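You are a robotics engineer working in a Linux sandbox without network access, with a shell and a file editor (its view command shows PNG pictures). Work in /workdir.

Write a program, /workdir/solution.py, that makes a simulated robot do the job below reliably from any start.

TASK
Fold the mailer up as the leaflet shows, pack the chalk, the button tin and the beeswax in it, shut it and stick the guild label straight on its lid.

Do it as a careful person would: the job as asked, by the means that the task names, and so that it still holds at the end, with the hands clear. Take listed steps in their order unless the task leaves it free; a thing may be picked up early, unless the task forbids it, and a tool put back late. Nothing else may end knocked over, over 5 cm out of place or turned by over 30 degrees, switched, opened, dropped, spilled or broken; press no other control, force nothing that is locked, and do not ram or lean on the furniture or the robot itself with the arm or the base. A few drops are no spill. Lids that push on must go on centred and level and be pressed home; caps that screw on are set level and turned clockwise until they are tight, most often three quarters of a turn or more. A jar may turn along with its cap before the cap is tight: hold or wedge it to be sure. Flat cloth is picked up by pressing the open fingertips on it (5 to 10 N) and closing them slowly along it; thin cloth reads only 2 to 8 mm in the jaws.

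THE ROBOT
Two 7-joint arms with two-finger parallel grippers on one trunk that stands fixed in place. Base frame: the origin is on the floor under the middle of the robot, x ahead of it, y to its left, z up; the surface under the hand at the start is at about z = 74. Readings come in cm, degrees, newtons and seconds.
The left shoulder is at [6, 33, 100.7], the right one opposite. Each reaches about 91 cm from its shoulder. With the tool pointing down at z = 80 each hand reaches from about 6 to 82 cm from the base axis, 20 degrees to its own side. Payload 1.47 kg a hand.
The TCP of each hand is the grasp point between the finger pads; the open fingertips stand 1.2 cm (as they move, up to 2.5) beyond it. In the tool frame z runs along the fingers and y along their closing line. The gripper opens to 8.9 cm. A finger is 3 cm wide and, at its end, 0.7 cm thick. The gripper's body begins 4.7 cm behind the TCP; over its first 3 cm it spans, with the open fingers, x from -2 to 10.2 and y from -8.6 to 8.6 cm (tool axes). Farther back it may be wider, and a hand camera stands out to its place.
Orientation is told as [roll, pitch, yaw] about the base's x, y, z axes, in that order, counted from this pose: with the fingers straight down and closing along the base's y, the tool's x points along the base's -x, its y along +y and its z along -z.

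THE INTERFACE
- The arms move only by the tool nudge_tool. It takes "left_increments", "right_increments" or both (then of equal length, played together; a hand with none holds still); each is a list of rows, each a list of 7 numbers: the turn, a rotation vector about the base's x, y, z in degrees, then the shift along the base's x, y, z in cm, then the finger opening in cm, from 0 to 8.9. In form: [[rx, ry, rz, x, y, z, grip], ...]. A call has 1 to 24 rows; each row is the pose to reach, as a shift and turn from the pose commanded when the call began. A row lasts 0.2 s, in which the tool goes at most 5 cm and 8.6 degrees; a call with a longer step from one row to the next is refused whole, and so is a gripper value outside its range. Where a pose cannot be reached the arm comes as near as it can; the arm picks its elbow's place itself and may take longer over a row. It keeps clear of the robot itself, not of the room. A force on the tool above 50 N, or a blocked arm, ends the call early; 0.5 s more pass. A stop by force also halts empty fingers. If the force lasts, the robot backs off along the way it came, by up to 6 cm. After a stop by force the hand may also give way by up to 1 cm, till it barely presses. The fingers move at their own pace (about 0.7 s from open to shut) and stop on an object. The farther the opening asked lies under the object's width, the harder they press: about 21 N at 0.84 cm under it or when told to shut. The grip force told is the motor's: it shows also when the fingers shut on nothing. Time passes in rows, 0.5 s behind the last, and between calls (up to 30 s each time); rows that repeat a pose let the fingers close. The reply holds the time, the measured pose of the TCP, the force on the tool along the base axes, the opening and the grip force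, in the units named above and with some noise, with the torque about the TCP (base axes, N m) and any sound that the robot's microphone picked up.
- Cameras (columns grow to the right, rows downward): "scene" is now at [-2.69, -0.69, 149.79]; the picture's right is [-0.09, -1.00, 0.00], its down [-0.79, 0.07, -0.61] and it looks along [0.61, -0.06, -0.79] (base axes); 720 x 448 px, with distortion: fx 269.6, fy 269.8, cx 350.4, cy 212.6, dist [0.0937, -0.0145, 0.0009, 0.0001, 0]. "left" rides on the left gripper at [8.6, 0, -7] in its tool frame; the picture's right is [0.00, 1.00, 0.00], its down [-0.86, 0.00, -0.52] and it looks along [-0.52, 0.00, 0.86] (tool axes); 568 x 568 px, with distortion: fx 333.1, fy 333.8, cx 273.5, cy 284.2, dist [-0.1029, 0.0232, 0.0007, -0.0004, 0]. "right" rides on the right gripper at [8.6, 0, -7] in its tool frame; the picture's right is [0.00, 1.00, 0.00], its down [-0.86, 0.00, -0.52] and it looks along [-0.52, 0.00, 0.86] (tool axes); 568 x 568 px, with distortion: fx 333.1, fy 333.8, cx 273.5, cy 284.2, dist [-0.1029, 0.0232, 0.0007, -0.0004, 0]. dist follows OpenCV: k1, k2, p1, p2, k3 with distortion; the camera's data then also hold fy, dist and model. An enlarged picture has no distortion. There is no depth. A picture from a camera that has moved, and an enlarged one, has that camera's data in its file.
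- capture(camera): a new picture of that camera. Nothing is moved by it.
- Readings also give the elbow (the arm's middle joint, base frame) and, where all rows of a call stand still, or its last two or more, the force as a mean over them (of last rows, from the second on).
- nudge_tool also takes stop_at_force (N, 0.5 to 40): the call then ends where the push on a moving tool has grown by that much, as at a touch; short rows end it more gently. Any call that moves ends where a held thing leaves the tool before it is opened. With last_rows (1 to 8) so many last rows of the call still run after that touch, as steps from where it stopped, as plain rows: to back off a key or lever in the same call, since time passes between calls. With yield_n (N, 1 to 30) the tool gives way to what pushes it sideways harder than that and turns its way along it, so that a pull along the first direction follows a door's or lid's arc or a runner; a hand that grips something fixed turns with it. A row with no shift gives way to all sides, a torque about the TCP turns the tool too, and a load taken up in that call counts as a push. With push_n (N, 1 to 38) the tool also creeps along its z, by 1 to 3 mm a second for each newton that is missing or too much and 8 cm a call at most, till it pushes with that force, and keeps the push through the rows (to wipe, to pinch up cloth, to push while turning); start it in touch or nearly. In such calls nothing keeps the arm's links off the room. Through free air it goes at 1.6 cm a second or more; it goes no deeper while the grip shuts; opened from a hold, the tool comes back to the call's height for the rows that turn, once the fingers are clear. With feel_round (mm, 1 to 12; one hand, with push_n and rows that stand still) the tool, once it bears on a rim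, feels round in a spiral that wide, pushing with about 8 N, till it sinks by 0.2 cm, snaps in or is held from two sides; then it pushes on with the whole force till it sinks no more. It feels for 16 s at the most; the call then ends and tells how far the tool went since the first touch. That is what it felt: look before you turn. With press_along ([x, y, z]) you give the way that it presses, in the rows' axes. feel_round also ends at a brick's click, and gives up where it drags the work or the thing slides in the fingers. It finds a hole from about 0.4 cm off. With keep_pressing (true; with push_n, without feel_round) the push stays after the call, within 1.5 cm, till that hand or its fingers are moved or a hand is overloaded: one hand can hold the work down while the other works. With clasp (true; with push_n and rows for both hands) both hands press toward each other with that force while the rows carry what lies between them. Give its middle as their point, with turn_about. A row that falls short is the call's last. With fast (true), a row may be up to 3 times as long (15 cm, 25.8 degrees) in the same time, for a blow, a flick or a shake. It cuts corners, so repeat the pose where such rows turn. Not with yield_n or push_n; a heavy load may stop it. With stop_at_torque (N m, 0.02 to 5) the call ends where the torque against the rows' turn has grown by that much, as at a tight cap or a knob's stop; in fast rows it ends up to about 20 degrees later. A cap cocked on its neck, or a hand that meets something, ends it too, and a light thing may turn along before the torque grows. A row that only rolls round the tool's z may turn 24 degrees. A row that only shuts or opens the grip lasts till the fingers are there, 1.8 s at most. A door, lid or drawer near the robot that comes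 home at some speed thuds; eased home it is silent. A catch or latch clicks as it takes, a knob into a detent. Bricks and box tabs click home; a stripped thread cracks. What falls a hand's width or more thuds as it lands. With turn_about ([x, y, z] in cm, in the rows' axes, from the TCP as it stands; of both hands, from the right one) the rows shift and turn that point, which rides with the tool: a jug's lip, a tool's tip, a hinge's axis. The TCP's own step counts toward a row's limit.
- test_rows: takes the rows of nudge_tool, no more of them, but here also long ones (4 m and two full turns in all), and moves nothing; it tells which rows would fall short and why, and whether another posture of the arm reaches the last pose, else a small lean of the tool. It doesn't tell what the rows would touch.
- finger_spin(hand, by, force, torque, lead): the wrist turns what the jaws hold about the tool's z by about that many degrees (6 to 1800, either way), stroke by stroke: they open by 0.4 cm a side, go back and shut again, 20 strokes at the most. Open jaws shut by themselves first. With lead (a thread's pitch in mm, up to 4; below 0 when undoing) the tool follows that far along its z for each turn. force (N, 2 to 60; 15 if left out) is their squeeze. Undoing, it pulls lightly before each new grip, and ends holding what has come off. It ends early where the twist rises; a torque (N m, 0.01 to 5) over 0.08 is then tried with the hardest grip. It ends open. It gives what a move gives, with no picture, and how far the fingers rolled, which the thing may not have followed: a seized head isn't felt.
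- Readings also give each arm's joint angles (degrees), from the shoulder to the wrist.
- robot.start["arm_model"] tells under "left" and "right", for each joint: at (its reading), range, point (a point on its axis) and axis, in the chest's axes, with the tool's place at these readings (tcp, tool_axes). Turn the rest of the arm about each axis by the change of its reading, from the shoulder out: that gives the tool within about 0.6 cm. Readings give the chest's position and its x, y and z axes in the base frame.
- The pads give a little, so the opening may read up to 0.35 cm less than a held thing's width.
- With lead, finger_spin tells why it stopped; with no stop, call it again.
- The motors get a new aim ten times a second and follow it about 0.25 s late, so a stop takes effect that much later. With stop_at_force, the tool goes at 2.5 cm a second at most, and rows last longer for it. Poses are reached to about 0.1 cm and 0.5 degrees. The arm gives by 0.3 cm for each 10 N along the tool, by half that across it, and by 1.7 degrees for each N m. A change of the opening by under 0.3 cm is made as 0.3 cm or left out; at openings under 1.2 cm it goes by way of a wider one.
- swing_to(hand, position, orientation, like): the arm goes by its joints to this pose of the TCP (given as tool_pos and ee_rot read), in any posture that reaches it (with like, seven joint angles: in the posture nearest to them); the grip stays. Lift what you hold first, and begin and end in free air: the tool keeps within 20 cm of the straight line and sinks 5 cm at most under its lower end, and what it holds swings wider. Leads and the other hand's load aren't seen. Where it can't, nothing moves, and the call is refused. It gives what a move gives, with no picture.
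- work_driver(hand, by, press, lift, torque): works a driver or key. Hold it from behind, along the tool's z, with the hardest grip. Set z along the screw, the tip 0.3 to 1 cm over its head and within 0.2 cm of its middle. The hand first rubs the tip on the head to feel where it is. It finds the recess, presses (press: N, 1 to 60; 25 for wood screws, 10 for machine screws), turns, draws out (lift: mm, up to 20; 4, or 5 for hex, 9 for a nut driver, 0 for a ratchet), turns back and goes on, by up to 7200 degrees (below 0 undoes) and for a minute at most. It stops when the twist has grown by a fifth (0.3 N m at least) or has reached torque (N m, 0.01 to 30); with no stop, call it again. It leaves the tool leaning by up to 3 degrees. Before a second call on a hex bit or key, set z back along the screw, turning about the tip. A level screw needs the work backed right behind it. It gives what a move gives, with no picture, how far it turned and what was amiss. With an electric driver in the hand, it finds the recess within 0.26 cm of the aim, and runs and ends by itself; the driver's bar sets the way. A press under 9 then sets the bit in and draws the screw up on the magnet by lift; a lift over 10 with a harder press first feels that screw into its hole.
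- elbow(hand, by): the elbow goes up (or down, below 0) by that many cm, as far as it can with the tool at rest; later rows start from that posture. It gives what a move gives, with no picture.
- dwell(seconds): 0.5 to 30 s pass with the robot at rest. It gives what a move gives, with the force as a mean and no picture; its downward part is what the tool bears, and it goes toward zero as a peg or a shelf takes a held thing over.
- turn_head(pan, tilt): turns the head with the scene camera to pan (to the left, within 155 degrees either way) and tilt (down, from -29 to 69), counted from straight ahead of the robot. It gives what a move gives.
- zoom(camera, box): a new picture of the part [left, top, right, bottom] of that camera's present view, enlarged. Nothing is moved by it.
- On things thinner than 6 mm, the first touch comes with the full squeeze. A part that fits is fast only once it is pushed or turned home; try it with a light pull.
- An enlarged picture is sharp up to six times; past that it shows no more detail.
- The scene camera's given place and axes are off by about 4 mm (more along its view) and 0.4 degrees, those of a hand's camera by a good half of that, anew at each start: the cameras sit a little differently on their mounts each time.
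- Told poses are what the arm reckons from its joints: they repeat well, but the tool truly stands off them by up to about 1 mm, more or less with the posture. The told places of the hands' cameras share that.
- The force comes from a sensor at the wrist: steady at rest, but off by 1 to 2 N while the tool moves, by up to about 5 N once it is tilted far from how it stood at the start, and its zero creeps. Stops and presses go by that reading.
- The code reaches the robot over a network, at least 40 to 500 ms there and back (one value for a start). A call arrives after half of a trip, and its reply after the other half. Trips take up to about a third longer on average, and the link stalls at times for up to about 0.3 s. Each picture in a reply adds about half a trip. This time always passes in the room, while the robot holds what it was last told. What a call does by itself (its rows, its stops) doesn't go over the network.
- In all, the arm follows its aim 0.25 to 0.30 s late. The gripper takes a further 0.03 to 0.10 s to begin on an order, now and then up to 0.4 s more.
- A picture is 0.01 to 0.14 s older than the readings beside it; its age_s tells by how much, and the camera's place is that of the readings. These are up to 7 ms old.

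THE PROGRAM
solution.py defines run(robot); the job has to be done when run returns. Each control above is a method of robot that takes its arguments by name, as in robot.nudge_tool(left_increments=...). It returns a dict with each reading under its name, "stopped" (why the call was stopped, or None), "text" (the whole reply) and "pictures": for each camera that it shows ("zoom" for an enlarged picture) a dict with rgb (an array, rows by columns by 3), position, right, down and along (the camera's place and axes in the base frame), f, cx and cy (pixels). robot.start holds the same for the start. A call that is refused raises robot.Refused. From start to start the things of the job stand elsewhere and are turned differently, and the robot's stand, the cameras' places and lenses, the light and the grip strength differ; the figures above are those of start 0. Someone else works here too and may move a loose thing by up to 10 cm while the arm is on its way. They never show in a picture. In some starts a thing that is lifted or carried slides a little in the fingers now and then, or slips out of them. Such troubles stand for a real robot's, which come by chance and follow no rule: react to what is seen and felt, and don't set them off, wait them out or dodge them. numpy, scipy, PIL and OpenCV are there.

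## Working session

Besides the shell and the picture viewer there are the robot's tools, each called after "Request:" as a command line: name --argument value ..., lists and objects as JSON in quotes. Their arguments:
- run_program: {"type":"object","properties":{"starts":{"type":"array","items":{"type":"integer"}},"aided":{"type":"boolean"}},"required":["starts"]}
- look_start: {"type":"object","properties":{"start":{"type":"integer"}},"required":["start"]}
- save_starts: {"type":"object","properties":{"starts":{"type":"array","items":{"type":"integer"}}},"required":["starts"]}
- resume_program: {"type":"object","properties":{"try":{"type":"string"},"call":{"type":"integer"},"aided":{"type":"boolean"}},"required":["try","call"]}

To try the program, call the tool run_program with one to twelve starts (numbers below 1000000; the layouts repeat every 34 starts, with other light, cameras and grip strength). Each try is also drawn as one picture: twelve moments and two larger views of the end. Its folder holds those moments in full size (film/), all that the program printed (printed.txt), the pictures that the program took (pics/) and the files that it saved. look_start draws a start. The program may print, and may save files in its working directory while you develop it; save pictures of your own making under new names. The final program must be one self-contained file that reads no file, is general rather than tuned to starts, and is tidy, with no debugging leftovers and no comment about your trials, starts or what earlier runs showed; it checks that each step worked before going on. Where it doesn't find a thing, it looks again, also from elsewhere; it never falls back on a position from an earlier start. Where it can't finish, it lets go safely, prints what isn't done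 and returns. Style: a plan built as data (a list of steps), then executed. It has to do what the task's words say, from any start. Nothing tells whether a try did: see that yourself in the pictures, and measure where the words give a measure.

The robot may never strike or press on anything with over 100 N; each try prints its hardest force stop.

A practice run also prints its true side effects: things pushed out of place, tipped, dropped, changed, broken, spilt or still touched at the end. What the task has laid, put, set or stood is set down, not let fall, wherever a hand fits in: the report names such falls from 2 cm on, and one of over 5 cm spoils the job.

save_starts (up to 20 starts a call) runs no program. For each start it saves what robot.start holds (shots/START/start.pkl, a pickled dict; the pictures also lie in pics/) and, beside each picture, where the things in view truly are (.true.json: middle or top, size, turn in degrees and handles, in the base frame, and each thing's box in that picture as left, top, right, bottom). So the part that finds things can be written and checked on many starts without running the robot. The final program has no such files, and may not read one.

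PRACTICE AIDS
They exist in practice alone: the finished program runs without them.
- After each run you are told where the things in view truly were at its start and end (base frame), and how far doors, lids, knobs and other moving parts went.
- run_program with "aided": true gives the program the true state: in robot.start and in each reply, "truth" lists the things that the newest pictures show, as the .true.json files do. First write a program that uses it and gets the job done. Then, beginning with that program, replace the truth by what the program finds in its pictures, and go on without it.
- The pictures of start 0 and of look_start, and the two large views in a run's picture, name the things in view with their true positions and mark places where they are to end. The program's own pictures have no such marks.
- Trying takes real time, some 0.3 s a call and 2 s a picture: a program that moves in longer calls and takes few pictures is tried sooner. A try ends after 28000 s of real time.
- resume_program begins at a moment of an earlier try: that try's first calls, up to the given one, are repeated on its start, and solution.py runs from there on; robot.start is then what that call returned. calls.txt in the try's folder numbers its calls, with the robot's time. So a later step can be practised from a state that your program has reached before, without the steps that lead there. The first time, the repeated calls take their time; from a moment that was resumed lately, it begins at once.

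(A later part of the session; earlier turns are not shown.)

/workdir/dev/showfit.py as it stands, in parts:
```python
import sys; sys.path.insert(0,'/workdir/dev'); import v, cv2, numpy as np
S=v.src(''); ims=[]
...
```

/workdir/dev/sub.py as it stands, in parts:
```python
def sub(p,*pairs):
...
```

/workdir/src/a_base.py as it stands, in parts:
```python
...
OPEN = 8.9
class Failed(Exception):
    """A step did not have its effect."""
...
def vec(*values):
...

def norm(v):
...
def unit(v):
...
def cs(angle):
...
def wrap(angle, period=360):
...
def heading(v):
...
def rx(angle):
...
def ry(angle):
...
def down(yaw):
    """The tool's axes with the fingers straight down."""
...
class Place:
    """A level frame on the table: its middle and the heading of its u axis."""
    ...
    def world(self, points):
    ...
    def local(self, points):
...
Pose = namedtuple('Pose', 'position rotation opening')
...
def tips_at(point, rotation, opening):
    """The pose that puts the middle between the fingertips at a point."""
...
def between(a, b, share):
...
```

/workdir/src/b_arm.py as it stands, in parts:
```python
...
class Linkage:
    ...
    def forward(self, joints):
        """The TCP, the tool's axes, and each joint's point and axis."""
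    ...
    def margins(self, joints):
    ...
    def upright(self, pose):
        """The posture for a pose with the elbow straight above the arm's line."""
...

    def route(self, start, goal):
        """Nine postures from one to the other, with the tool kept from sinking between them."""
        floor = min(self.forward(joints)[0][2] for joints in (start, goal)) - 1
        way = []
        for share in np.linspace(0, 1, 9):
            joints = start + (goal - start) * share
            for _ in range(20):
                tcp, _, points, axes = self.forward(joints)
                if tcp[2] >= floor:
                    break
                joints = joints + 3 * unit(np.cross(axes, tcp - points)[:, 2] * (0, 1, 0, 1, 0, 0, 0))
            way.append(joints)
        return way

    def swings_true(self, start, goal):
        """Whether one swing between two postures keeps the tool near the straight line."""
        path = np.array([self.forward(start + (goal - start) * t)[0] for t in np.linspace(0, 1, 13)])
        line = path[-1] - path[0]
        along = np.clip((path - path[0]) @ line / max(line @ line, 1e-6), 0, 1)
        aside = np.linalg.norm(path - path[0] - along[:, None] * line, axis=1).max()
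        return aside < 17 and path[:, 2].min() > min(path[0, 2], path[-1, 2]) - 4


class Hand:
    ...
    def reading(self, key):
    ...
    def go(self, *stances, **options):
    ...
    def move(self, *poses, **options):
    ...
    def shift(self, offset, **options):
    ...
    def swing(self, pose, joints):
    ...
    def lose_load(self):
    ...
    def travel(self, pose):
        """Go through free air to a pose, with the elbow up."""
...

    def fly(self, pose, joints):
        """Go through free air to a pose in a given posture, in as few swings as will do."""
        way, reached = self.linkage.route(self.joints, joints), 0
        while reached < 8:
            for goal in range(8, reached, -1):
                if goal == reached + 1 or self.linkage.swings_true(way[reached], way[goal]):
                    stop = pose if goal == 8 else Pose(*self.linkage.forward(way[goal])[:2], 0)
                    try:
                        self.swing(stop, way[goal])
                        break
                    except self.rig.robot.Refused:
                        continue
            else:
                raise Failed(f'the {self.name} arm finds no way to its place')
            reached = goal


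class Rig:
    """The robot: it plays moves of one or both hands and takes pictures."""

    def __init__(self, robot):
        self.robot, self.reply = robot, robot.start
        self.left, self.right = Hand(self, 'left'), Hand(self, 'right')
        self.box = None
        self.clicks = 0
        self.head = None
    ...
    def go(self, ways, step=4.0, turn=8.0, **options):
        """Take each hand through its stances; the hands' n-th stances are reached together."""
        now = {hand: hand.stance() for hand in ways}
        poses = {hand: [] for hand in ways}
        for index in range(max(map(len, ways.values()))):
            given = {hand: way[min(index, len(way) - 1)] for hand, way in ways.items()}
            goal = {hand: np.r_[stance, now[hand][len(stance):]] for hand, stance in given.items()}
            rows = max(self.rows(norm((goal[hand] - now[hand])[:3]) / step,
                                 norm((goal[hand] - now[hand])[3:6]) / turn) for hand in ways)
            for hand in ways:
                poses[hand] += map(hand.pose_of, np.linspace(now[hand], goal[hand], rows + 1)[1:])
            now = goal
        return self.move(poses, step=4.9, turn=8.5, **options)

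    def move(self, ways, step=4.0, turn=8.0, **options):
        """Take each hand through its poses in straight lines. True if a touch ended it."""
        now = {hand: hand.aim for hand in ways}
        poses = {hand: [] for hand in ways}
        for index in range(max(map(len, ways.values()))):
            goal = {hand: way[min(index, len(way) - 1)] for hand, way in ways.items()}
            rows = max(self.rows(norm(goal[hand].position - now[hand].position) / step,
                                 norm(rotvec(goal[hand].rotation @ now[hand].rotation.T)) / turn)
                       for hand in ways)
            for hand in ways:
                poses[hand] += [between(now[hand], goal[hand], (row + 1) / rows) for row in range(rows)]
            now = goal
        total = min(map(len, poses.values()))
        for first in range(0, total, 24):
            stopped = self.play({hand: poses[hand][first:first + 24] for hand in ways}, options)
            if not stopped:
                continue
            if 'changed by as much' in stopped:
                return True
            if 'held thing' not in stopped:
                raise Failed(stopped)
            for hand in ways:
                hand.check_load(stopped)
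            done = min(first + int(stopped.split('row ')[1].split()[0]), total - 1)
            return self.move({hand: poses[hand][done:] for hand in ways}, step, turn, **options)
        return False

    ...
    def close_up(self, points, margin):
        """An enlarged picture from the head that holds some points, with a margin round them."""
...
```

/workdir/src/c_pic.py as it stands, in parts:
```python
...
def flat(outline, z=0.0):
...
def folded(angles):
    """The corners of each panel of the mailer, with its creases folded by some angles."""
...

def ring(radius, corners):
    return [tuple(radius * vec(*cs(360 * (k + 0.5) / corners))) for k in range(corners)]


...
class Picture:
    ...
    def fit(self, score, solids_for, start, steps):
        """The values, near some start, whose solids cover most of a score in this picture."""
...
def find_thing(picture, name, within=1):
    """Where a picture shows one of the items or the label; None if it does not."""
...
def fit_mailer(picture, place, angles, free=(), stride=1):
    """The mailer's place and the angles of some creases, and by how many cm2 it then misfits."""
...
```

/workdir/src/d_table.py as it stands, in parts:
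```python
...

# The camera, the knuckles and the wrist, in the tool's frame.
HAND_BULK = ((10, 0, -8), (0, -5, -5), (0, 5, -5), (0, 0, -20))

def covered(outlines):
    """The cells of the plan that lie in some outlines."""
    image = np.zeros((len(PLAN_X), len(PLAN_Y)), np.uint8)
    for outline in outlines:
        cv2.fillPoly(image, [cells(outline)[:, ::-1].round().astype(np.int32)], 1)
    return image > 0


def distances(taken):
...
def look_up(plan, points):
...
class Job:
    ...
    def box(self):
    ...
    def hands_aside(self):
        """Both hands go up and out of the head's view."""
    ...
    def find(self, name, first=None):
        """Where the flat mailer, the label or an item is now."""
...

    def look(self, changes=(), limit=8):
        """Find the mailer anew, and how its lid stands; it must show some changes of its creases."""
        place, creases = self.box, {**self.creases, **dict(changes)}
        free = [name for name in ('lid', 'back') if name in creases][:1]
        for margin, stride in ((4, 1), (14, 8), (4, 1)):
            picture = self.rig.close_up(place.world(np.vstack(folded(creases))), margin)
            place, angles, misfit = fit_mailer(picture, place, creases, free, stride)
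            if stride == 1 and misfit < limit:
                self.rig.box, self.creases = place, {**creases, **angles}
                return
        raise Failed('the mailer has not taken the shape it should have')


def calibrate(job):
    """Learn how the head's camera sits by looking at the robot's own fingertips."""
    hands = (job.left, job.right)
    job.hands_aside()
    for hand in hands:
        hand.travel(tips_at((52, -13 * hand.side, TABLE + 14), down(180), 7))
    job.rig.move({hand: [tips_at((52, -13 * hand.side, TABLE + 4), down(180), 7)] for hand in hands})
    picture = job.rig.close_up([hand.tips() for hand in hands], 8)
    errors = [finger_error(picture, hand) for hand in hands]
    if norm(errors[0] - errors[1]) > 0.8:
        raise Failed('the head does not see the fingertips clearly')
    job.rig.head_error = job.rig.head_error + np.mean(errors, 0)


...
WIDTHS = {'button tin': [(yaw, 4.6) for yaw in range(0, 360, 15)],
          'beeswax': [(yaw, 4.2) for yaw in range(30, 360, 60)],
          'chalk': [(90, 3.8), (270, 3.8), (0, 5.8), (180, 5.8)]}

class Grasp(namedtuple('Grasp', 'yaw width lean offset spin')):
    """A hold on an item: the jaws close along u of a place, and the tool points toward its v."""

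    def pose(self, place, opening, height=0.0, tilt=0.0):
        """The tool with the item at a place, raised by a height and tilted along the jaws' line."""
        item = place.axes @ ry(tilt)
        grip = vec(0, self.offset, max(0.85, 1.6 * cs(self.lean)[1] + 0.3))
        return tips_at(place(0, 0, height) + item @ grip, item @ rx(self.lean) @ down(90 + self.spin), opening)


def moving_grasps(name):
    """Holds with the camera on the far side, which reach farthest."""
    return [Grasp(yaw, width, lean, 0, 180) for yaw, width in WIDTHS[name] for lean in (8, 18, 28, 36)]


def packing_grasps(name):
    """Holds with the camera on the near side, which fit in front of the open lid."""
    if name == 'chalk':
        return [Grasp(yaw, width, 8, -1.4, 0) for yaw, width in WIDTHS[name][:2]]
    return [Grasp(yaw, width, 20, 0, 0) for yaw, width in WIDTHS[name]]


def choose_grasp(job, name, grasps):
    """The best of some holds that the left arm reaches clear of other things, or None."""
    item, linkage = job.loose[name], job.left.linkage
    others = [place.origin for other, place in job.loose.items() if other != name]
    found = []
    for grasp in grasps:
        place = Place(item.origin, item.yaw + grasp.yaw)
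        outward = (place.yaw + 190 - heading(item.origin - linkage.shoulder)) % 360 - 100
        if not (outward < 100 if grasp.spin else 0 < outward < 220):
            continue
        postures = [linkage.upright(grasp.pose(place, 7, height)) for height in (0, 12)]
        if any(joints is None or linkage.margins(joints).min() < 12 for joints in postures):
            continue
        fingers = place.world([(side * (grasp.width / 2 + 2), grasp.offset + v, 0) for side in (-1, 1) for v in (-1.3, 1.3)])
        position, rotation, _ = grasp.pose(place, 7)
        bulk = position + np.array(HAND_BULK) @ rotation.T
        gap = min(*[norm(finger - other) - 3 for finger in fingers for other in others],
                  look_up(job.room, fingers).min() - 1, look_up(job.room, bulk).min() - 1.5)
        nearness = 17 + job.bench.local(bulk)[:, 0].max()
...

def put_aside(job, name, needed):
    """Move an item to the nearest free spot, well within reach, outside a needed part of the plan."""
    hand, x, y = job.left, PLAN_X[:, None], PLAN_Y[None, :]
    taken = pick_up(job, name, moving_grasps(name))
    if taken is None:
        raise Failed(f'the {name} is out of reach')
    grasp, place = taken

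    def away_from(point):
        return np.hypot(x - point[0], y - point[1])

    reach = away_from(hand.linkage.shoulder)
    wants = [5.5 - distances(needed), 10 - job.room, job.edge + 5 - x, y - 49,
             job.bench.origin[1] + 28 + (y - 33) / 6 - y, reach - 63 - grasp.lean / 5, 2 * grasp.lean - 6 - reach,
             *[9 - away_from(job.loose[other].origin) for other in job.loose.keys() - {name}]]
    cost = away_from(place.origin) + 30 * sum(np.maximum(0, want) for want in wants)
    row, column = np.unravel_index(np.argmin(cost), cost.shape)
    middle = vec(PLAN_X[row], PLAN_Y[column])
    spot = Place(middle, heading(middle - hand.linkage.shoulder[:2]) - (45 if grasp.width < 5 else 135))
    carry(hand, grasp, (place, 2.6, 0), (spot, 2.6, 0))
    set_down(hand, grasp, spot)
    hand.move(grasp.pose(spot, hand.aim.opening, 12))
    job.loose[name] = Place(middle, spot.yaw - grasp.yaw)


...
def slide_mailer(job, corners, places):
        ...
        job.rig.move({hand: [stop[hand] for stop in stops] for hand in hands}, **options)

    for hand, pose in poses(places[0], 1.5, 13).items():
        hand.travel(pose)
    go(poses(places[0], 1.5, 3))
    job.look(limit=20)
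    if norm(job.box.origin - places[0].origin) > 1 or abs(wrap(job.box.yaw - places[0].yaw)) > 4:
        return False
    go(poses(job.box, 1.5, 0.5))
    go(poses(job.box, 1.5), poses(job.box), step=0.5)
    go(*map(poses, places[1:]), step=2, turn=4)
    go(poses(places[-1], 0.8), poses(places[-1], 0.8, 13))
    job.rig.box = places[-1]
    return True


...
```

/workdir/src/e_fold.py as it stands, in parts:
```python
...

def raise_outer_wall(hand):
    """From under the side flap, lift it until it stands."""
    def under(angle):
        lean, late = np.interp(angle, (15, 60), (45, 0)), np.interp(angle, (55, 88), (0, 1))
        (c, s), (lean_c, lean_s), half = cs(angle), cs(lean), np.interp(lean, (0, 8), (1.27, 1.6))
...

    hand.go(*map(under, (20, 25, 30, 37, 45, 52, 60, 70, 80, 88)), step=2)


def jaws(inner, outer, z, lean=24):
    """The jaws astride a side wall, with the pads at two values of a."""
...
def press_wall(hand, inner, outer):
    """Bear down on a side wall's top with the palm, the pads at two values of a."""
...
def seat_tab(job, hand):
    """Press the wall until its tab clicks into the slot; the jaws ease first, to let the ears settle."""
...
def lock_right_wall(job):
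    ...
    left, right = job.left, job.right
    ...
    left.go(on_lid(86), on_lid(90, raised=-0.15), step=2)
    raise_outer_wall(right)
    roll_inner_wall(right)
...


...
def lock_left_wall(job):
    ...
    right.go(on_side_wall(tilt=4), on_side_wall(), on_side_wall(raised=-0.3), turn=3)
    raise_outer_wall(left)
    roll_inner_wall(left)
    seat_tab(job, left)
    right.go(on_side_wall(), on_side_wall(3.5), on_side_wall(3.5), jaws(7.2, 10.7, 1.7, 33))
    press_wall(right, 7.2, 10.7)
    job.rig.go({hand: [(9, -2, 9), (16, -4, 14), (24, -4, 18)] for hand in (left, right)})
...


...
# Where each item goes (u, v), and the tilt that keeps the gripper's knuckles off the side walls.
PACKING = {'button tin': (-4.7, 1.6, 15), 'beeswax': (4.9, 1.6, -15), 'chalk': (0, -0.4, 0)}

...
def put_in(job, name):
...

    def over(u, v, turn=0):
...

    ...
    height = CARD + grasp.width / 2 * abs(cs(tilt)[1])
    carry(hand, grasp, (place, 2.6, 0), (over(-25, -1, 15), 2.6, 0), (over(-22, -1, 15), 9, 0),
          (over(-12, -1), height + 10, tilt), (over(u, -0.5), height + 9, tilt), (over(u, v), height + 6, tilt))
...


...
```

View /tmp/s.png

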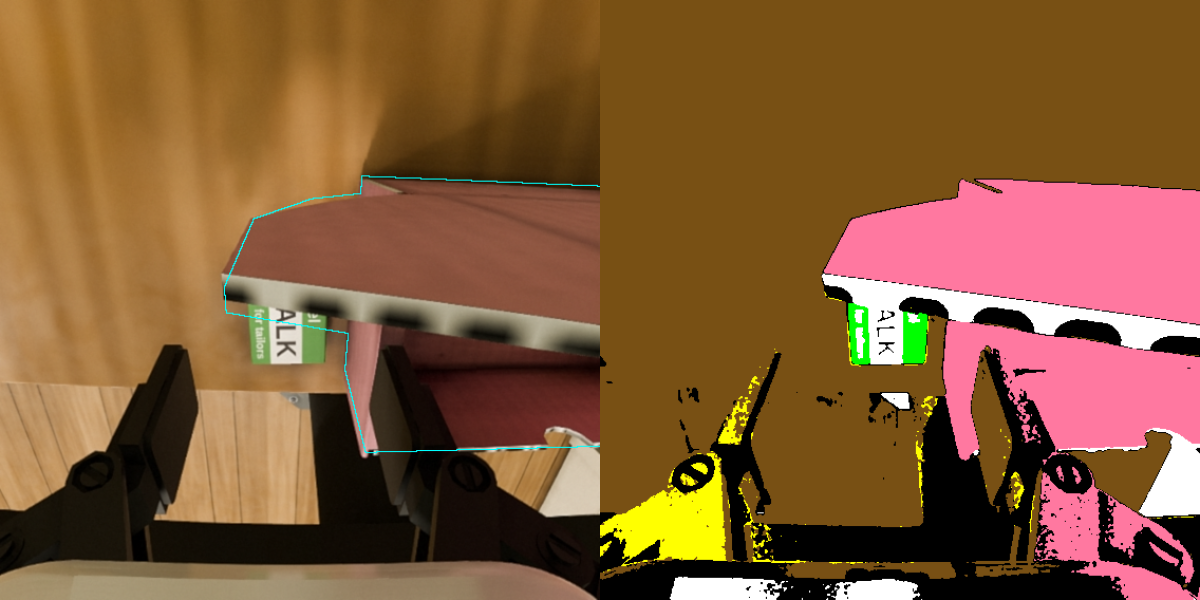

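```bash
cd /workdir && cat > /tmp/ed.py <<'EOF'
import sys,re; sys.path.insert(0,'/workdir/dev')
from sub import sub
sub('b_arm.py',
(("    def route(","    def swings_true"),'''    def halfway(self, start, goal):
        """A posture between two others, with the tool no lower than in either."""
        floor = min(self.forward(joints)[0][2] for joints in (start, goal)) - 0.5
        joints = (start + goal) / 2
        for _ in range(30):
            tcp, _, points, axes = self.forward(joints)
            if tcp[2] >= floor:
                break
            joints = joints + 2 * unit(np.cross(axes, tcp - points)[:, 2] * (0, 1, 0, 1, 0, 0, 0))
        return joints

'''),
(("    def fly(","class Rig"),'''    def fly(self, pose, joints, splits=5):
        """Go through free air to a pose in a given posture; a swing that would stray is halved."""
        if not splits or self.linkage.swings_true(self.joints, joints):
            try:
                return self.swing(pose, joints)
            except self.rig.robot.Refused:
                if not splits:
                    return self.move(pose._replace(opening=self.aim.opening))
        halfway = self.linkage.halfway(self.joints, joints)
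        self.fly(Pose(*self.linkage.forward(halfway)[:2], self.aim.opening), halfway, splits - 1)
        return self.fly(pose, joints, splits - 1)


'''),
("""            now = goal
        total = min(map(len, poses.values()))
""","""            now = goal
        before = {hand: [hand.aim, *way][-2] for hand, way in poses.items()}
        last_step = max(norm(now[hand].position - before[hand].position) for hand in ways)
        if last_step > 1.6:
            for hand, way in poses.items():
                way.insert(-1, between(before[hand], now[hand], 1 - 0.8 / last_step))
        total = min(map(len, poses.values()))
"""),
('''"""Take each hand through its poses in straight lines. True if a touch ended it."""''','''"""Take each hand through its poses in straight lines, easing in. True if a touch ended it."""'''))
sub('c_pic.py',
("def ring(radius","""def card_points(angles):
    \"\"\"Points all over the panels of the mailer, with its creases folded by some angles.\"\"\"
    return np.vstack([np.linspace(a, b, 7) for corners in folded(angles)
                      for a, b in itertools.combinations(corners[:len(corners) // 2], 2)])


def ring(radius"""))
sub('d_table.py',
(("# The camera, the knuckles","def covered"),'''# Balls that hold the camera, the knuckles, the palm and the wrist: x, y, z in the tool's frame, and radius.
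HAND_BULK = np.array([(9.5, 0, -8.5, 3.2), (0, -5, -4, 1.8), (0, 5, -4, 1.8), (0.5, 0, -7.5, 4),
                      (-3, 0, -11.5, 3.5), (0, 0, -20, 5)])


'''),
(("    def look(self","def calibrate"),'''    def fit(self, place, changes, stride=1):
        """The mailer's place and creases, supposing some changes of these, and how badly that fits."""
        creases = {**self.creases, **dict(changes)}
        picture = self.rig.close_up(place.world(np.vstack(folded(creases))), 3 + stride)
        free = [name for name in ('lid', 'back') if name in creases][:1]
        place, angles, misfit = fit_mailer(picture, place, creases, free, stride)
        return place, {**creases, **angles}, misfit

    def look(self, changes=(), limit=8):
        """Find the mailer anew, farther off if need be; it must show some changes of its creases."""
        place, creases, misfit = self.fit(self.box, changes)
        if misfit > limit:
            place, creases, misfit = self.fit(self.fit(self.box, changes, 10)[0], changes)
        if misfit > limit:
            raise Failed('the mailer has not taken the shape it should have')
        self.rig.box, self.creases = place, creases


'''),
(("class Grasp(","def put_aside"),'''class Grasp(namedtuple('Grasp', 'yaw width lean offset spin')):
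    """A hold on an item: the jaws close along u of a place, and the tool points toward its v."""

    @property
    def wide(self):
        return min(self.width + 2.4, OPEN)

    @property
    def tight(self):
        return self.width - 0.8

    def pose(self, place, opening, height=0.0, tilt=0.0):
        """The tool with the item at a place, raised by a height and tilted along the jaws' line."""
        item = place.axes @ ry(tilt)
        grip = vec(0, self.offset, 1.6 * cs(self.lean)[1] + 0.25)
        return tips_at(place(0, 0, height) + item @ grip, item @ rx(self.lean) @ down(90 + self.spin), opening)


def moving_grasps(name):
    """All holds; those with the camera on the far side may lean most, and reach farthest."""
    return [Grasp(yaw, width, lean, lean / 45, spin) for yaw, width in WIDTHS[name]
            for spin, leans in ((180, (8, 18, 28, 36, 45, 54)), (0, (18, 28))) for lean in leans]


def packing_grasps(name):
    """Holds with the camera on the near side, which fit in front of the open lid."""
    if name == 'chalk':
        return [Grasp(yaw, width, 8, -1.2, 0) for yaw, width in WIDTHS[name][:2]]
    return [Grasp(yaw, width, 20, 0.4, 0) for yaw, width in WIDTHS[name]]


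def clearance(job, name, grasp, place, card):
    """How far a hand that comes down on an item stays from other things, and from some points of card."""
    position, rotation, _ = grasp.pose(place, grasp.wide)
    fingers = place.world([(side * (grasp.wide / 2 + 0.7), grasp.offset + v, 1) for side in (-1, 1) for v in (-1.2, 1.2)])
    balls = np.vstack([fingers, position + HAND_BULK[:, :3] @ rotation.T])
    radii = np.r_[[0.7] * len(fingers), HAND_BULK[:, 3]]
    gaps = [(look_up(job.room, balls) - np.minimum(radii, 1.5)).min()]
    gaps += [norm(finger - other.origin) - 3.3 for finger in fingers for other in job.loose.values()
             if other is not job.loose[name]]
    for height in (0, 3, 6, 9, 12) if job.creases else ():
        gaps.append((np.linalg.norm(card[:, None] - balls - (0, 0, height), axis=-1) - radii).min())
    return min(gaps)


def choose_grasp(job, name, grasps):
    """The best of some holds that the left arm reaches clear of other things, or None."""
    item, linkage = job.loose[name], job.left.linkage
    card = job.box.world(card_points(job.creases))
    rated = []
    for grasp in grasps:
        place = Place(item.origin, item.yaw + grasp.yaw)
        outward = wrap(place.yaw + 90 - heading(item.origin - linkage.shoulder))
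        gap = clearance(job, name, grasp, place, card)
        if gap > 0 and (abs(outward) < 100 if grasp.spin else not -40 < outward < 0):
            turn = abs(outward) if grasp.spin else 60 + abs(outward % 360 - 45)
            rated.append((turn / 30 + grasp.lean / 20 + grasp.width + 4 * max(0, 1.5 - gap), grasp))
    found = []
    for cost, grasp in sorted(rated):
        if found and cost > min(found)[0]:
            break
        place = Place(item.origin, item.yaw + grasp.yaw)
        postures = [linkage.upright(grasp.pose(place, grasp.wide, height)) for height in (0, 12)]
        if all(joints is not None and linkage.margins(joints).min() > 12 for joints in postures):
            found.append((cost + max(0, 75 - postures[1][3]) / 5, grasp))
    return min(found)[1] if found else None


def pick_up(job, name, grasps):
    """Look at an item from just above it, then take it. Gives the hold and its place."""
    hand = job.left
    for _ in range(4):
        grasp = choose_grasp(job, name, grasps)
        if grasp is None:
            return None
        guess = job.loose[name]
        place = Place(guess.origin, guess.yaw + grasp.yaw)
        hand.travel(grasp.pose(place, grasp.wide, 12))
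        hand.move(grasp.pose(place, grasp.wide, 6))
        seen = find_thing(hand.picture(), name, distances(covered([guess.world(flat(ring(1, 6)))])) < 12)
        if seen is None:
            job.hands_aside()
            job.loose[name] = job.find(name)
            continue
        symmetry = {'button tin': 1e-6, 'beeswax': 60, 'chalk': 180}[name]
        seen = job.loose[name] = Place(seen.origin, guess.yaw + wrap(seen.yaw - guess.yaw, symmetry))
        if norm(seen.origin - guess.origin) < 1.5 and abs(seen.yaw - guess.yaw) < 20:
            place = Place(seen.origin, seen.yaw + grasp.yaw)
            hand.move(grasp.pose(place, grasp.wide, 2.8))
            if not hand.move(grasp.pose(place, grasp.wide), step=0.5, stop_at_force=10):
                hand.grip(grasp.tight)
                if abs(hand.width - grasp.width) < 0.6 and hand.reading('grasp_force') > 5:
                    hand.load = name
                    return grasp, place
                hand.grip(grasp.wide)
        hand.move(grasp.pose(place, grasp.wide, 12))
    raise Failed(f'the {name} could not be taken')


def lifted(job, place):
    """The first stops of a carry: up from a place, and out from beside the standing mailer."""
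    u, v, _ = job.box.local(place.origin)
    clear = Place(job.box(min(u, -24), v), place.yaw) if job.creases and abs(v) < 18 else place
    return (place, 2.6, 0), (clear, 2.6, 0)


def carry(hand, grasp, *stops):
    """Carry an item through (place, height, tilt) stops, turning it the way the wrist can."""
    def unwound(place):
        least = heading(place.origin - hand.linkage.shoulder) - 110 - grasp.spin
        return (place.yaw - least) % 360 + least

    poses = [grasp.pose(stops[0][0], grasp.tight, *stops[0][1:])]
    for ends in zip(stops, stops[1:]):
        first, last = [vec(*place.origin[:2], unwound(place), height, tilt) for place, height, tilt in ends]
        count = int(np.ceil(norm((last - first) / (8, 8, 30, 8, 30))))
        poses += [grasp.pose(Place(q[:2], q[2]), grasp.tight, *q[3:]) for q in np.linspace(first, last, count + 1)[1:]]
    hand.move(*poses)


def set_down(hand, grasp, place, height=0.0, tilt=0.0, gap=2.0):
    """Lower an item until it is down or rests on something, and let it go."""
    if hand.width < grasp.width - 0.6:
        hand.lose_load()
    hand.move(grasp.pose(place, grasp.tight, height, tilt), step=0.5, stop_at_force=6)
    hand.load = None
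    hand.grip(grasp.width + gap)
    hand.shift((0, 0, 2.5), step=1)


'''),
("2 * grasp.lean - 6 - reach,","\n             np.interp(grasp.lean, (8, 36, 54), (10, 66, 73)) - reach,"),
("grasp.lean / 5, \n","grasp.lean / 5,\n"),
("""    spot = Place(middle, heading(middle - hand.linkage.shoulder[:2]) - (45 if grasp.width < 5 else 135))
    carry(hand, grasp, (place, 2.6, 0), (spot, 2.6, 0))""","""    spot = Place(middle, heading(middle - hand.linkage.shoulder[:2]) - (135 if grasp.width > 5 and grasp.spin else 45))
    carry(hand, grasp, *lifted(job, place), (spot, 2.6, 0))"""),
("""    go(poses(job.box, 1.5, 0.5))
    go(poses(job.box, 1.5), poses(job.box), step=0.5)""","""    go(poses(job.box, 1.5, 1.5))
    go(poses(job.box, 1.5), poses(job.box), step=0.5)"""))
sub('e_fold.py',
("carry(hand, grasp, (place, 2.6, 0), (over(-25","carry(hand, grasp, *lifted(job, place), (over(-25"),
("'chalk': (0, -0.4, 0)","'chalk': (0, -0.6, 0)"),
("def raise_outer_wall(hand):","def raise_outer_wall(job, hand):"),
("""60, 70, 80, 88)), step=2)
""","""60, 70, 80, 88)), step=2)
    if job.fit(job.box, {f'{hand.name} outer': 85})[2] > 40:
        raise Failed('the side flap has not risen')
"""),
("raise_outer_wall(right)","raise_outer_wall(job, right)"),("raise_outer_wall(left)","raise_outer_wall(job, left)"),
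("""    seat_tab(job, left)
""","""    seat_tab(job, left)
    press_wall(left, 7.2, 10.7)
"""))
EOF
python3 /tmp/ed.py; sed -n '/^def put_aside/,/^def clear_away/p' src/d_table.py; dev/dry 2 1 19
```

```text
def put_aside(job, name, needed):
    """Move an item to the nearest free spot, well within reach, outside a needed part of the plan."""
    hand, x, y = job.left, PLAN_X[:, None], PLAN_Y[None, :]
    taken = pick_up(job, name, moving_grasps(name))
    if taken is None:
        raise Failed(f'the {name} is out of reach')
    grasp, place = taken

    def away_from(point):
        return np.hypot(x - point[0], y - point[1])

    reach = away_from(hand.linkage.shoulder)
    wants = [5.5 - distances(needed), 10 - job.room, job.edge + 5 - x, y - 49,
             job.bench.origin[1] + 28 + (y - 33) / 6 - y, reach - 63 - grasp.lean / 5,
             np.interp(grasp.lean, (8, 36, 54), (10, 66, 73)) - reach,
             *[9 - away_from(job.loose[other].origin) for other in job.loose.keys() - {name}]]
    cost = away_from(place.origin) + 30 * sum(np.maximum(0, want) for want in wants)
    row, column = np.unravel_index(np.argmin(cost), cost.shape)
    middle = vec(PLAN_X[row], PLAN_Y[column])
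    spot = Place(middle, heading(middle - hand.linkage.shoulder[:2]) - (135 if grasp.width > 5 and grasp.spin else 45))
    carry(hand, grasp, *lifted(job, place), (spot, 2.6, 0))
    set_down(hand, grasp, spot)
    hand.move(grasp.pose(spot, hand.aim.opening, 12))
    job.loose[name] = Place(middle, spot.yaw - grasp.yaw)


def clear_away(job, needed, awkward):Traceback (most recent call last):
  File "/workdir/dev/dry", line 95, in <module>
    for i in ([L] if isinstance(L,int) else L): f=one(i,int(sys.argv[2]),int(sys.argv[3]))
                                                  ~~~^^^^^^^^^^^^^^^^^^^^^^^^^^^^^^^^^^^^^
  File "/workdir/dev/dry", line 84, in one
    try: step.action(job,*step.arguments)
         ~~~~~~~~~~~^^^^^^^^^^^^^^^^^^^^^
  File "/workdir/src/e_fold.py", line 250, in lock_right_wall
    raise_outer_wall(job, right)
    ~~~~~~~~~~~~~~~~^^^^^^^^^^^^
  File "/workdir/src/e_fold.py", line 192, in raise_outer_wall
    if job.fit(job.box, {f'{hand.name} outer': 85})[2] > 40:
       ~~~~~~~^^^^^^^^^^^^^^^^^^^^^^^^^^^^^^^^^^^^^
  File "/workdir/src/d_table.py", line 103, in fit
    place, angles, misfit = fit_mailer(picture, place, creases, free, stride)
                            ~~~~~~~~~~^^^^^^^^^^^^^^^^^^^^^^^^^^^^^^^^^^^^^^^
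  File "/workdir/src/c_pic.py", line 222, in fit_mailer
    card, wood = picture.mask('card'), picture.mask('wood')
                 ^^^^^^^^^^^^
AttributeError: 'NoneType' object has no attribute 'mask'
```

```bash
cd /workdir; ls; ls dev src; wc -l src/*.py; cat dev/dry; cat dev/dryall; cat dev/mk
```

```text
__pycache__
dev
pics
runs
shots
solution.py
src
start0
dev:
chain.py
dry
dryall
e1.py
e10.py
e11.py
e12.py
e13.py
e14.py
e15.py
e16.py
e17.py
e18.py
e19.py
e2.py
e20.py
e21.py
e22.py
e23.py
e3.py
e4.py
e5.py
e6.py
e7.py
e8.py
e9.py
geo.py
layouts.py
lg
lib.py
mk
n
pr
sheet
showfit.py
steps.py
sub.py
util.py
v.py
wrap.py
x1.py
x2.py

src:
a_base.py
b_arm.py
c_pic.py
d_table.py
e_fold.py
f_label.py
g_plan.py
  113 src/a_base.py
  314 src/b_arm.py
  269 src/c_pic.py
  441 src/d_table.py
  461 src/e_fold.py
  143 src/f_label.py
   64 src/g_plan.py
 1805 total
#!/usr/bin/env python3
"dry layouts first last : kinematic dry run with vision replaced by the truth"
import sys,pickle,os,time; sys.path.insert(0,'/workdir/dev')
import v, geo, numpy as np
from layouts import layout
S=v.src(''); globals().update(S)
EDGE=[38,43,38,38,38,43,38,38,38,43,38,38,43,38,38,38,38,38,43,38,38,38,38,43,43,38,38,43,38,38,38,38,38,38]
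VERB=os.environ.get('V')
class Fake:
    class Refused(Exception): pass
    def __init__(s,i):
        st=s.st=pickle.load(open(f'/workdir/shots/{i}/start.pkl','rb')); s.k={h:geo.Kin(st['arm_model'][h],vec(0,0,100.71)) for h in geo.H}; s.q={h:np.radians(st[h+'_joint angles']) for h in geo.H}
        s.p={h:[vec(*st[h+'_tool_pos']),geo.rpy(st[h+'_ee_rot']),8.87] for h in geo.H}; s.t=0; s.n=0; s.start=s.reply(); s.start['arm_model']=st['arm_model']; s.low={h:[] for h in geo.H}; s.notes=[]
    def reply(s):
        r=dict(clock=s.t,stopped=None,text=''); r['chest position']=[0,0,100.71]
        for h in geo.H: r.update({h+'_tool_pos':list(s.p[h][0]),h+'_ee_rot':list(geo.to_rpy(s.p[h][1])),h+'_width':s.p[h][2]+.8*(s.p[h][2]>2.9 or s.p[h][2]==0),h+'_ft_force':[0,0,0],h+'_grasp_force':20,h+'_joint angles':list(np.degrees(s.q[h]))})
        return r
    def where(s):
        f=sys._getframe(2); st=[]
        while f:
            if '/src/' in f.f_code.co_filename and 'b_arm' not in f.f_code.co_filename: st.append(f'{f.f_code.co_name}:{f.f_lineno}')
            f=f.f_back
        return st[0] if st else ''
    def check(s,w,hs):
        bs={h:geo.world(*s.p[h]) for h in geo.H}; cl={h:geo.cloud(bs[h]) for h in geo.H}
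        def low(k,x): w[k]=min(w.get(k,x),x)
        if norm(s.p['left'][0]-s.p['right'][0])<45: low('hh',min(geo.dist(bs['left'],*cl['right']),geo.dist(bs['right'],*cl['left'])))
        for h in hs:
            X,N=cl[h]; m=~np.isin(N,('pad','back'))&(X[:,0]>s.edge); 
            if m.any(): i=X[m,2].argmin(); low(h[0]+'table',(round(float(X[m][i,2]-74),1)+.6,str(N[m][i])))
            if s.tag!='take': d=np.abs(s.feeder.local(X)-(0,0,3.8))-(6,5.9,3.8); d=np.linalg.norm(np.maximum(d,0),axis=1); low(h[0]+'feeder',(round(float(d.min()),1),str(N[d.argmin()])))
            if s.card and X[:,2].min()<100: P=np.vstack([np.einsum('ab,bc->ac',W[len(c)],c) for c in folded(s.job.creases)]); low(h[0]+'card',geo.dist(bs[h],s.job.box.world(P),None,()))
            if s.tag=='fold' and s.job.box: s.low[h].append(s.job.box.local(X[X[:,2]<82.5])); s.by.setdefault(h[0]+s.where2(),[]).append(s.low[h][-1])
    card=False; by={}
    def where2(s): return s.where()
    def say(s,w):
        w={a:b for a,b in w.items() if a.upper()[1:]==a[1:] or b[0]<(2 if a=='hh' else 1)}
        if w: s.notes.append(f'   {s.where()} '+' '.join(f'{a}{b}' for a,b in w.items()))
    def nudge_tool(s,**k):
        hs=[h for h in geo.H if h+'_increments' in k]; p0={h:list(s.p[h]) for h in hs}; w={}; n=len(k[hs[0]+'_increments']); assert n<=24
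        for i in range(n):
            for h in hs:
                r=k[h+'_increments'][i]; p=p0[h][0]+r[3:6]; R=Rotation.from_rotvec(r[:3],degrees=True).as_matrix()@p0[h][1]
                assert norm(p-s.p[h][0])<=5.001 and norm(rotvec(R@s.p[h][1].T))<8.6
                s.p[h]=[p,R,r[6]]; q,e=s.k[h].track(p,R,s.q[h]); mg=np.degrees(np.minimum(q-s.k[h].lim[:,0],s.k[h].lim[:,1]-q)); j=np.degrees(np.abs(q-s.q[h]).max()); s.q[h]=q
                if e>6e-3: w[h[0]+'REACH']=(round(float(e*30),1),)
                if mg.min()<4: w[h[0]+'JOINT']=(int(mg.argmin()+1),round(mg.min()))
                if j>40: w[h[0]+'JUMP']=(round(j),)
            if i%3==0 or i==n-1: s.check(w,hs)
        s.t+=n*.2+.7; s.n+=1; s.say(w); return s.reply()
    def swing_to(s,hand,position,orientation,like):
        q0=s.q[hand]; w={}; s.card=s.job.box is not None and bool(s.job.creases)
        for t in np.linspace(0,1,8)[1:]: s.p[hand][:2]=s.k[hand].fk(q0+(np.radians(like)-q0)*t)[:2]; s.check(w,[hand])
        s.card=False; s.p[hand][:2]=[vec(*position),geo.rpy(orientation)]; s.q[hand]=np.radians(like); s.t+=3; s.n+=1; s.say({'SW'+a if 0 else a:b for a,b in w.items()}); return s.reply()
    def dwell(s,seconds): s.t+=seconds+.5; s.n+=1; return s.reply()
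rs=np.random.RandomState(0); W={n:np.vstack([np.eye(n),rs.dirichlet(np.ones(n)*.3,80)]) for n in range(6,30)}
def one(i,first,last):
    T=layout(i); f=Fake(i); job=f.job=Job(f); f.edge=job.edge=EDGE[i]; t=T['guild label']; lab=Place(t['centre'],t['yaw']); f.feeder=Place(lab(0,5.3),lab.yaw)
    job.rig.box=Place(T['mailer']['centre'],T['mailer']['yaw']); job.loose={n:Place(T[n]['centre'],T[n]['yaw']) for n in ITEMS}
    if 'leaflet' in T: t=T['leaflet']; lf=Place(t['centre'],t['yaw']); leaf=lf.world(prism([(-20,-11.5),(20,-11.5),(20,20),(-20,20)],0,0))
    else: a,b={1:((89,8),(94,-35)),6:((82.5,10.5),(76,-30)),7:((84,16),(87,-25)),11:((89,3),(85,-38)),20:((83,23),(88,-19)),31:((87,17),(85,-27))}.get(i,((f.edge+46,12),(f.edge+46,-28))); leaf=prism([a,b,(100,b[1]),(100,a[1])],0,0)
    job.room=distances(covered([f.feeder.world(prism(oblong(12,11.8),0,0)),leaf]))
    job.survey=job.hands_aside
    def look(changes=(),limit=0): job.creases.update(changes)
    job.look=look; job.find=lambda n,first=None: lab if n=='label' else job.loose[n]; job.rig.close_up=lambda *a: None; Hand.picture=lambda s:None
    S['find_thing']=lambda p,n,w=1: job.find(n); S['finger_error']=lambda *a:np.zeros(3); S['see_label']=lambda job,p,*a:p
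    S['lies_inside']=lambda job,n,seen=set(): (n in seen) or seen.add(n)
    class PP: axes=0
    Hand.picture=lambda s:PP
    sl=S.setdefault('_sl',S['slide_mailer']); pa=S.setdefault('_pa',S['put_aside'])
    def slide(job,d,places): f.notes.append(f'  slide {d} '+' > '.join(f'{p.origin[0]:.0f},{p.origin[1]:.0f},{wrap(p.yaw):.0f}' for p in (places[0],places[len(places)//2],places[-1]))+f' edge{min(corner_fingers(p,d)[:,0].min() for p in places)-job.edge:.1f} room{min(look_up(job.room,p.world(np.vstack(folded({})))).min() for p in places):.1f}'); return sl(job,d,places)
    def aside(job,n,need): a=job.loose[n].origin; pa(job,n,need); f.notes.append(f'  park {n} {a[:2].round()} > {job.loose[n].origin[:2].round()}')
    S['slide_mailer']=slide; S['put_aside']=aside
    if first>1: job.bench=job.rig.box=choose_bench(job); f.tag='take'; job.hands_aside()
    for k,step in list(enumerate(PLAN))[first:last]:
        f.tag='take' if step.what=='take the label' else 'fold' if 2<=k<=8 or 12<=k<=15 else ''
        if step.what=='take the label':
            rd=Hand.reading; cnt=[0]
            def reading(s,key):
                x=rd(s,key); fn=sys._getframe(2)
                if key=='ft_force' and fn.f_code.co_name=='take_label': cnt[0]+=1; return x-lab.axes[:,1]*5*(cnt[0]==6)
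                return x*0 if key=='width' else x
            Hand.reading=reading
        try: step.action(job,*step.arguments)
        except Failed as e: f.notes.append(f'   FAILED {step.what}: {e}'); break
        finally:
            if step.what=='take the label': Hand.reading=rd
    print(i,'bench',job.bench and job.bench.origin[:2],'t',round(f.t),'calls',f.n); last=None
    for n in f.notes:
        if n!=last: print(n)
        last=n
    return f
if __name__=='__main__':
    L=eval(sys.argv[1]); 
    for i in ([L] if isinstance(L,int) else L): f=one(i,int(sys.argv[2]),int(sys.argv[3]))
    pickle.dump({k:np.vstack(x) for k,x in f.by.items()},open('/tmp/sweep.pkl','wb'))
    if VERB:
        for h in geo.H:
            X=np.vstack(f.low[h])
            for z in (2.3,8.2): Y=X[X[:,2]<z]; print(h,z,[(v0,round(float(np.abs(Y[(Y[:,1]>=v0)&(Y[:,1]<v0+4),0]).max()))) for v0 in range(-24,32,4) if ((Y[:,1]>=v0)&(Y[:,1]<v0+4)).any()])
#!/bin/bash
cd /workdir; L=${3:-range(34)}; timeout 560 dev/dry "list($L)[::2]" $1 $2 > /tmp/dryA.txt 2>&1 & timeout 560 dev/dry "list($L)[1::2]" $1 $2 > /tmp/dryB.txt 2>&1; wait
cat /tmp/dryA.txt /tmp/dryB.txt | grep -v "slide (1, 1)" | sed 's/button //; s/\. / /g; s/\.\]/]/g' | awk '/^  park/{printf "%s", $0; next} /^  slide/{printf " |%s", $0; next} {printf "\n%s",$0}' | sed 's/  park / P:/g; s/  slide / S/g' | cut -c1-250 > /tmp/dry.txt
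#!/bin/bash
# mk            -> final solution.py ;  mk 'python lines' -> with the dev wrapper
cd /workdir; cat src/*.py > solution.py
if [ $# -gt 0 ]; then cat dev/wrap.py >> solution.py; for a in "$@"; do if [ -f "$a" ]; then cat "$a"; else echo "$a"; fi >> solution.py; done; fi
python3 -m py_compile solution.py && echo built
```

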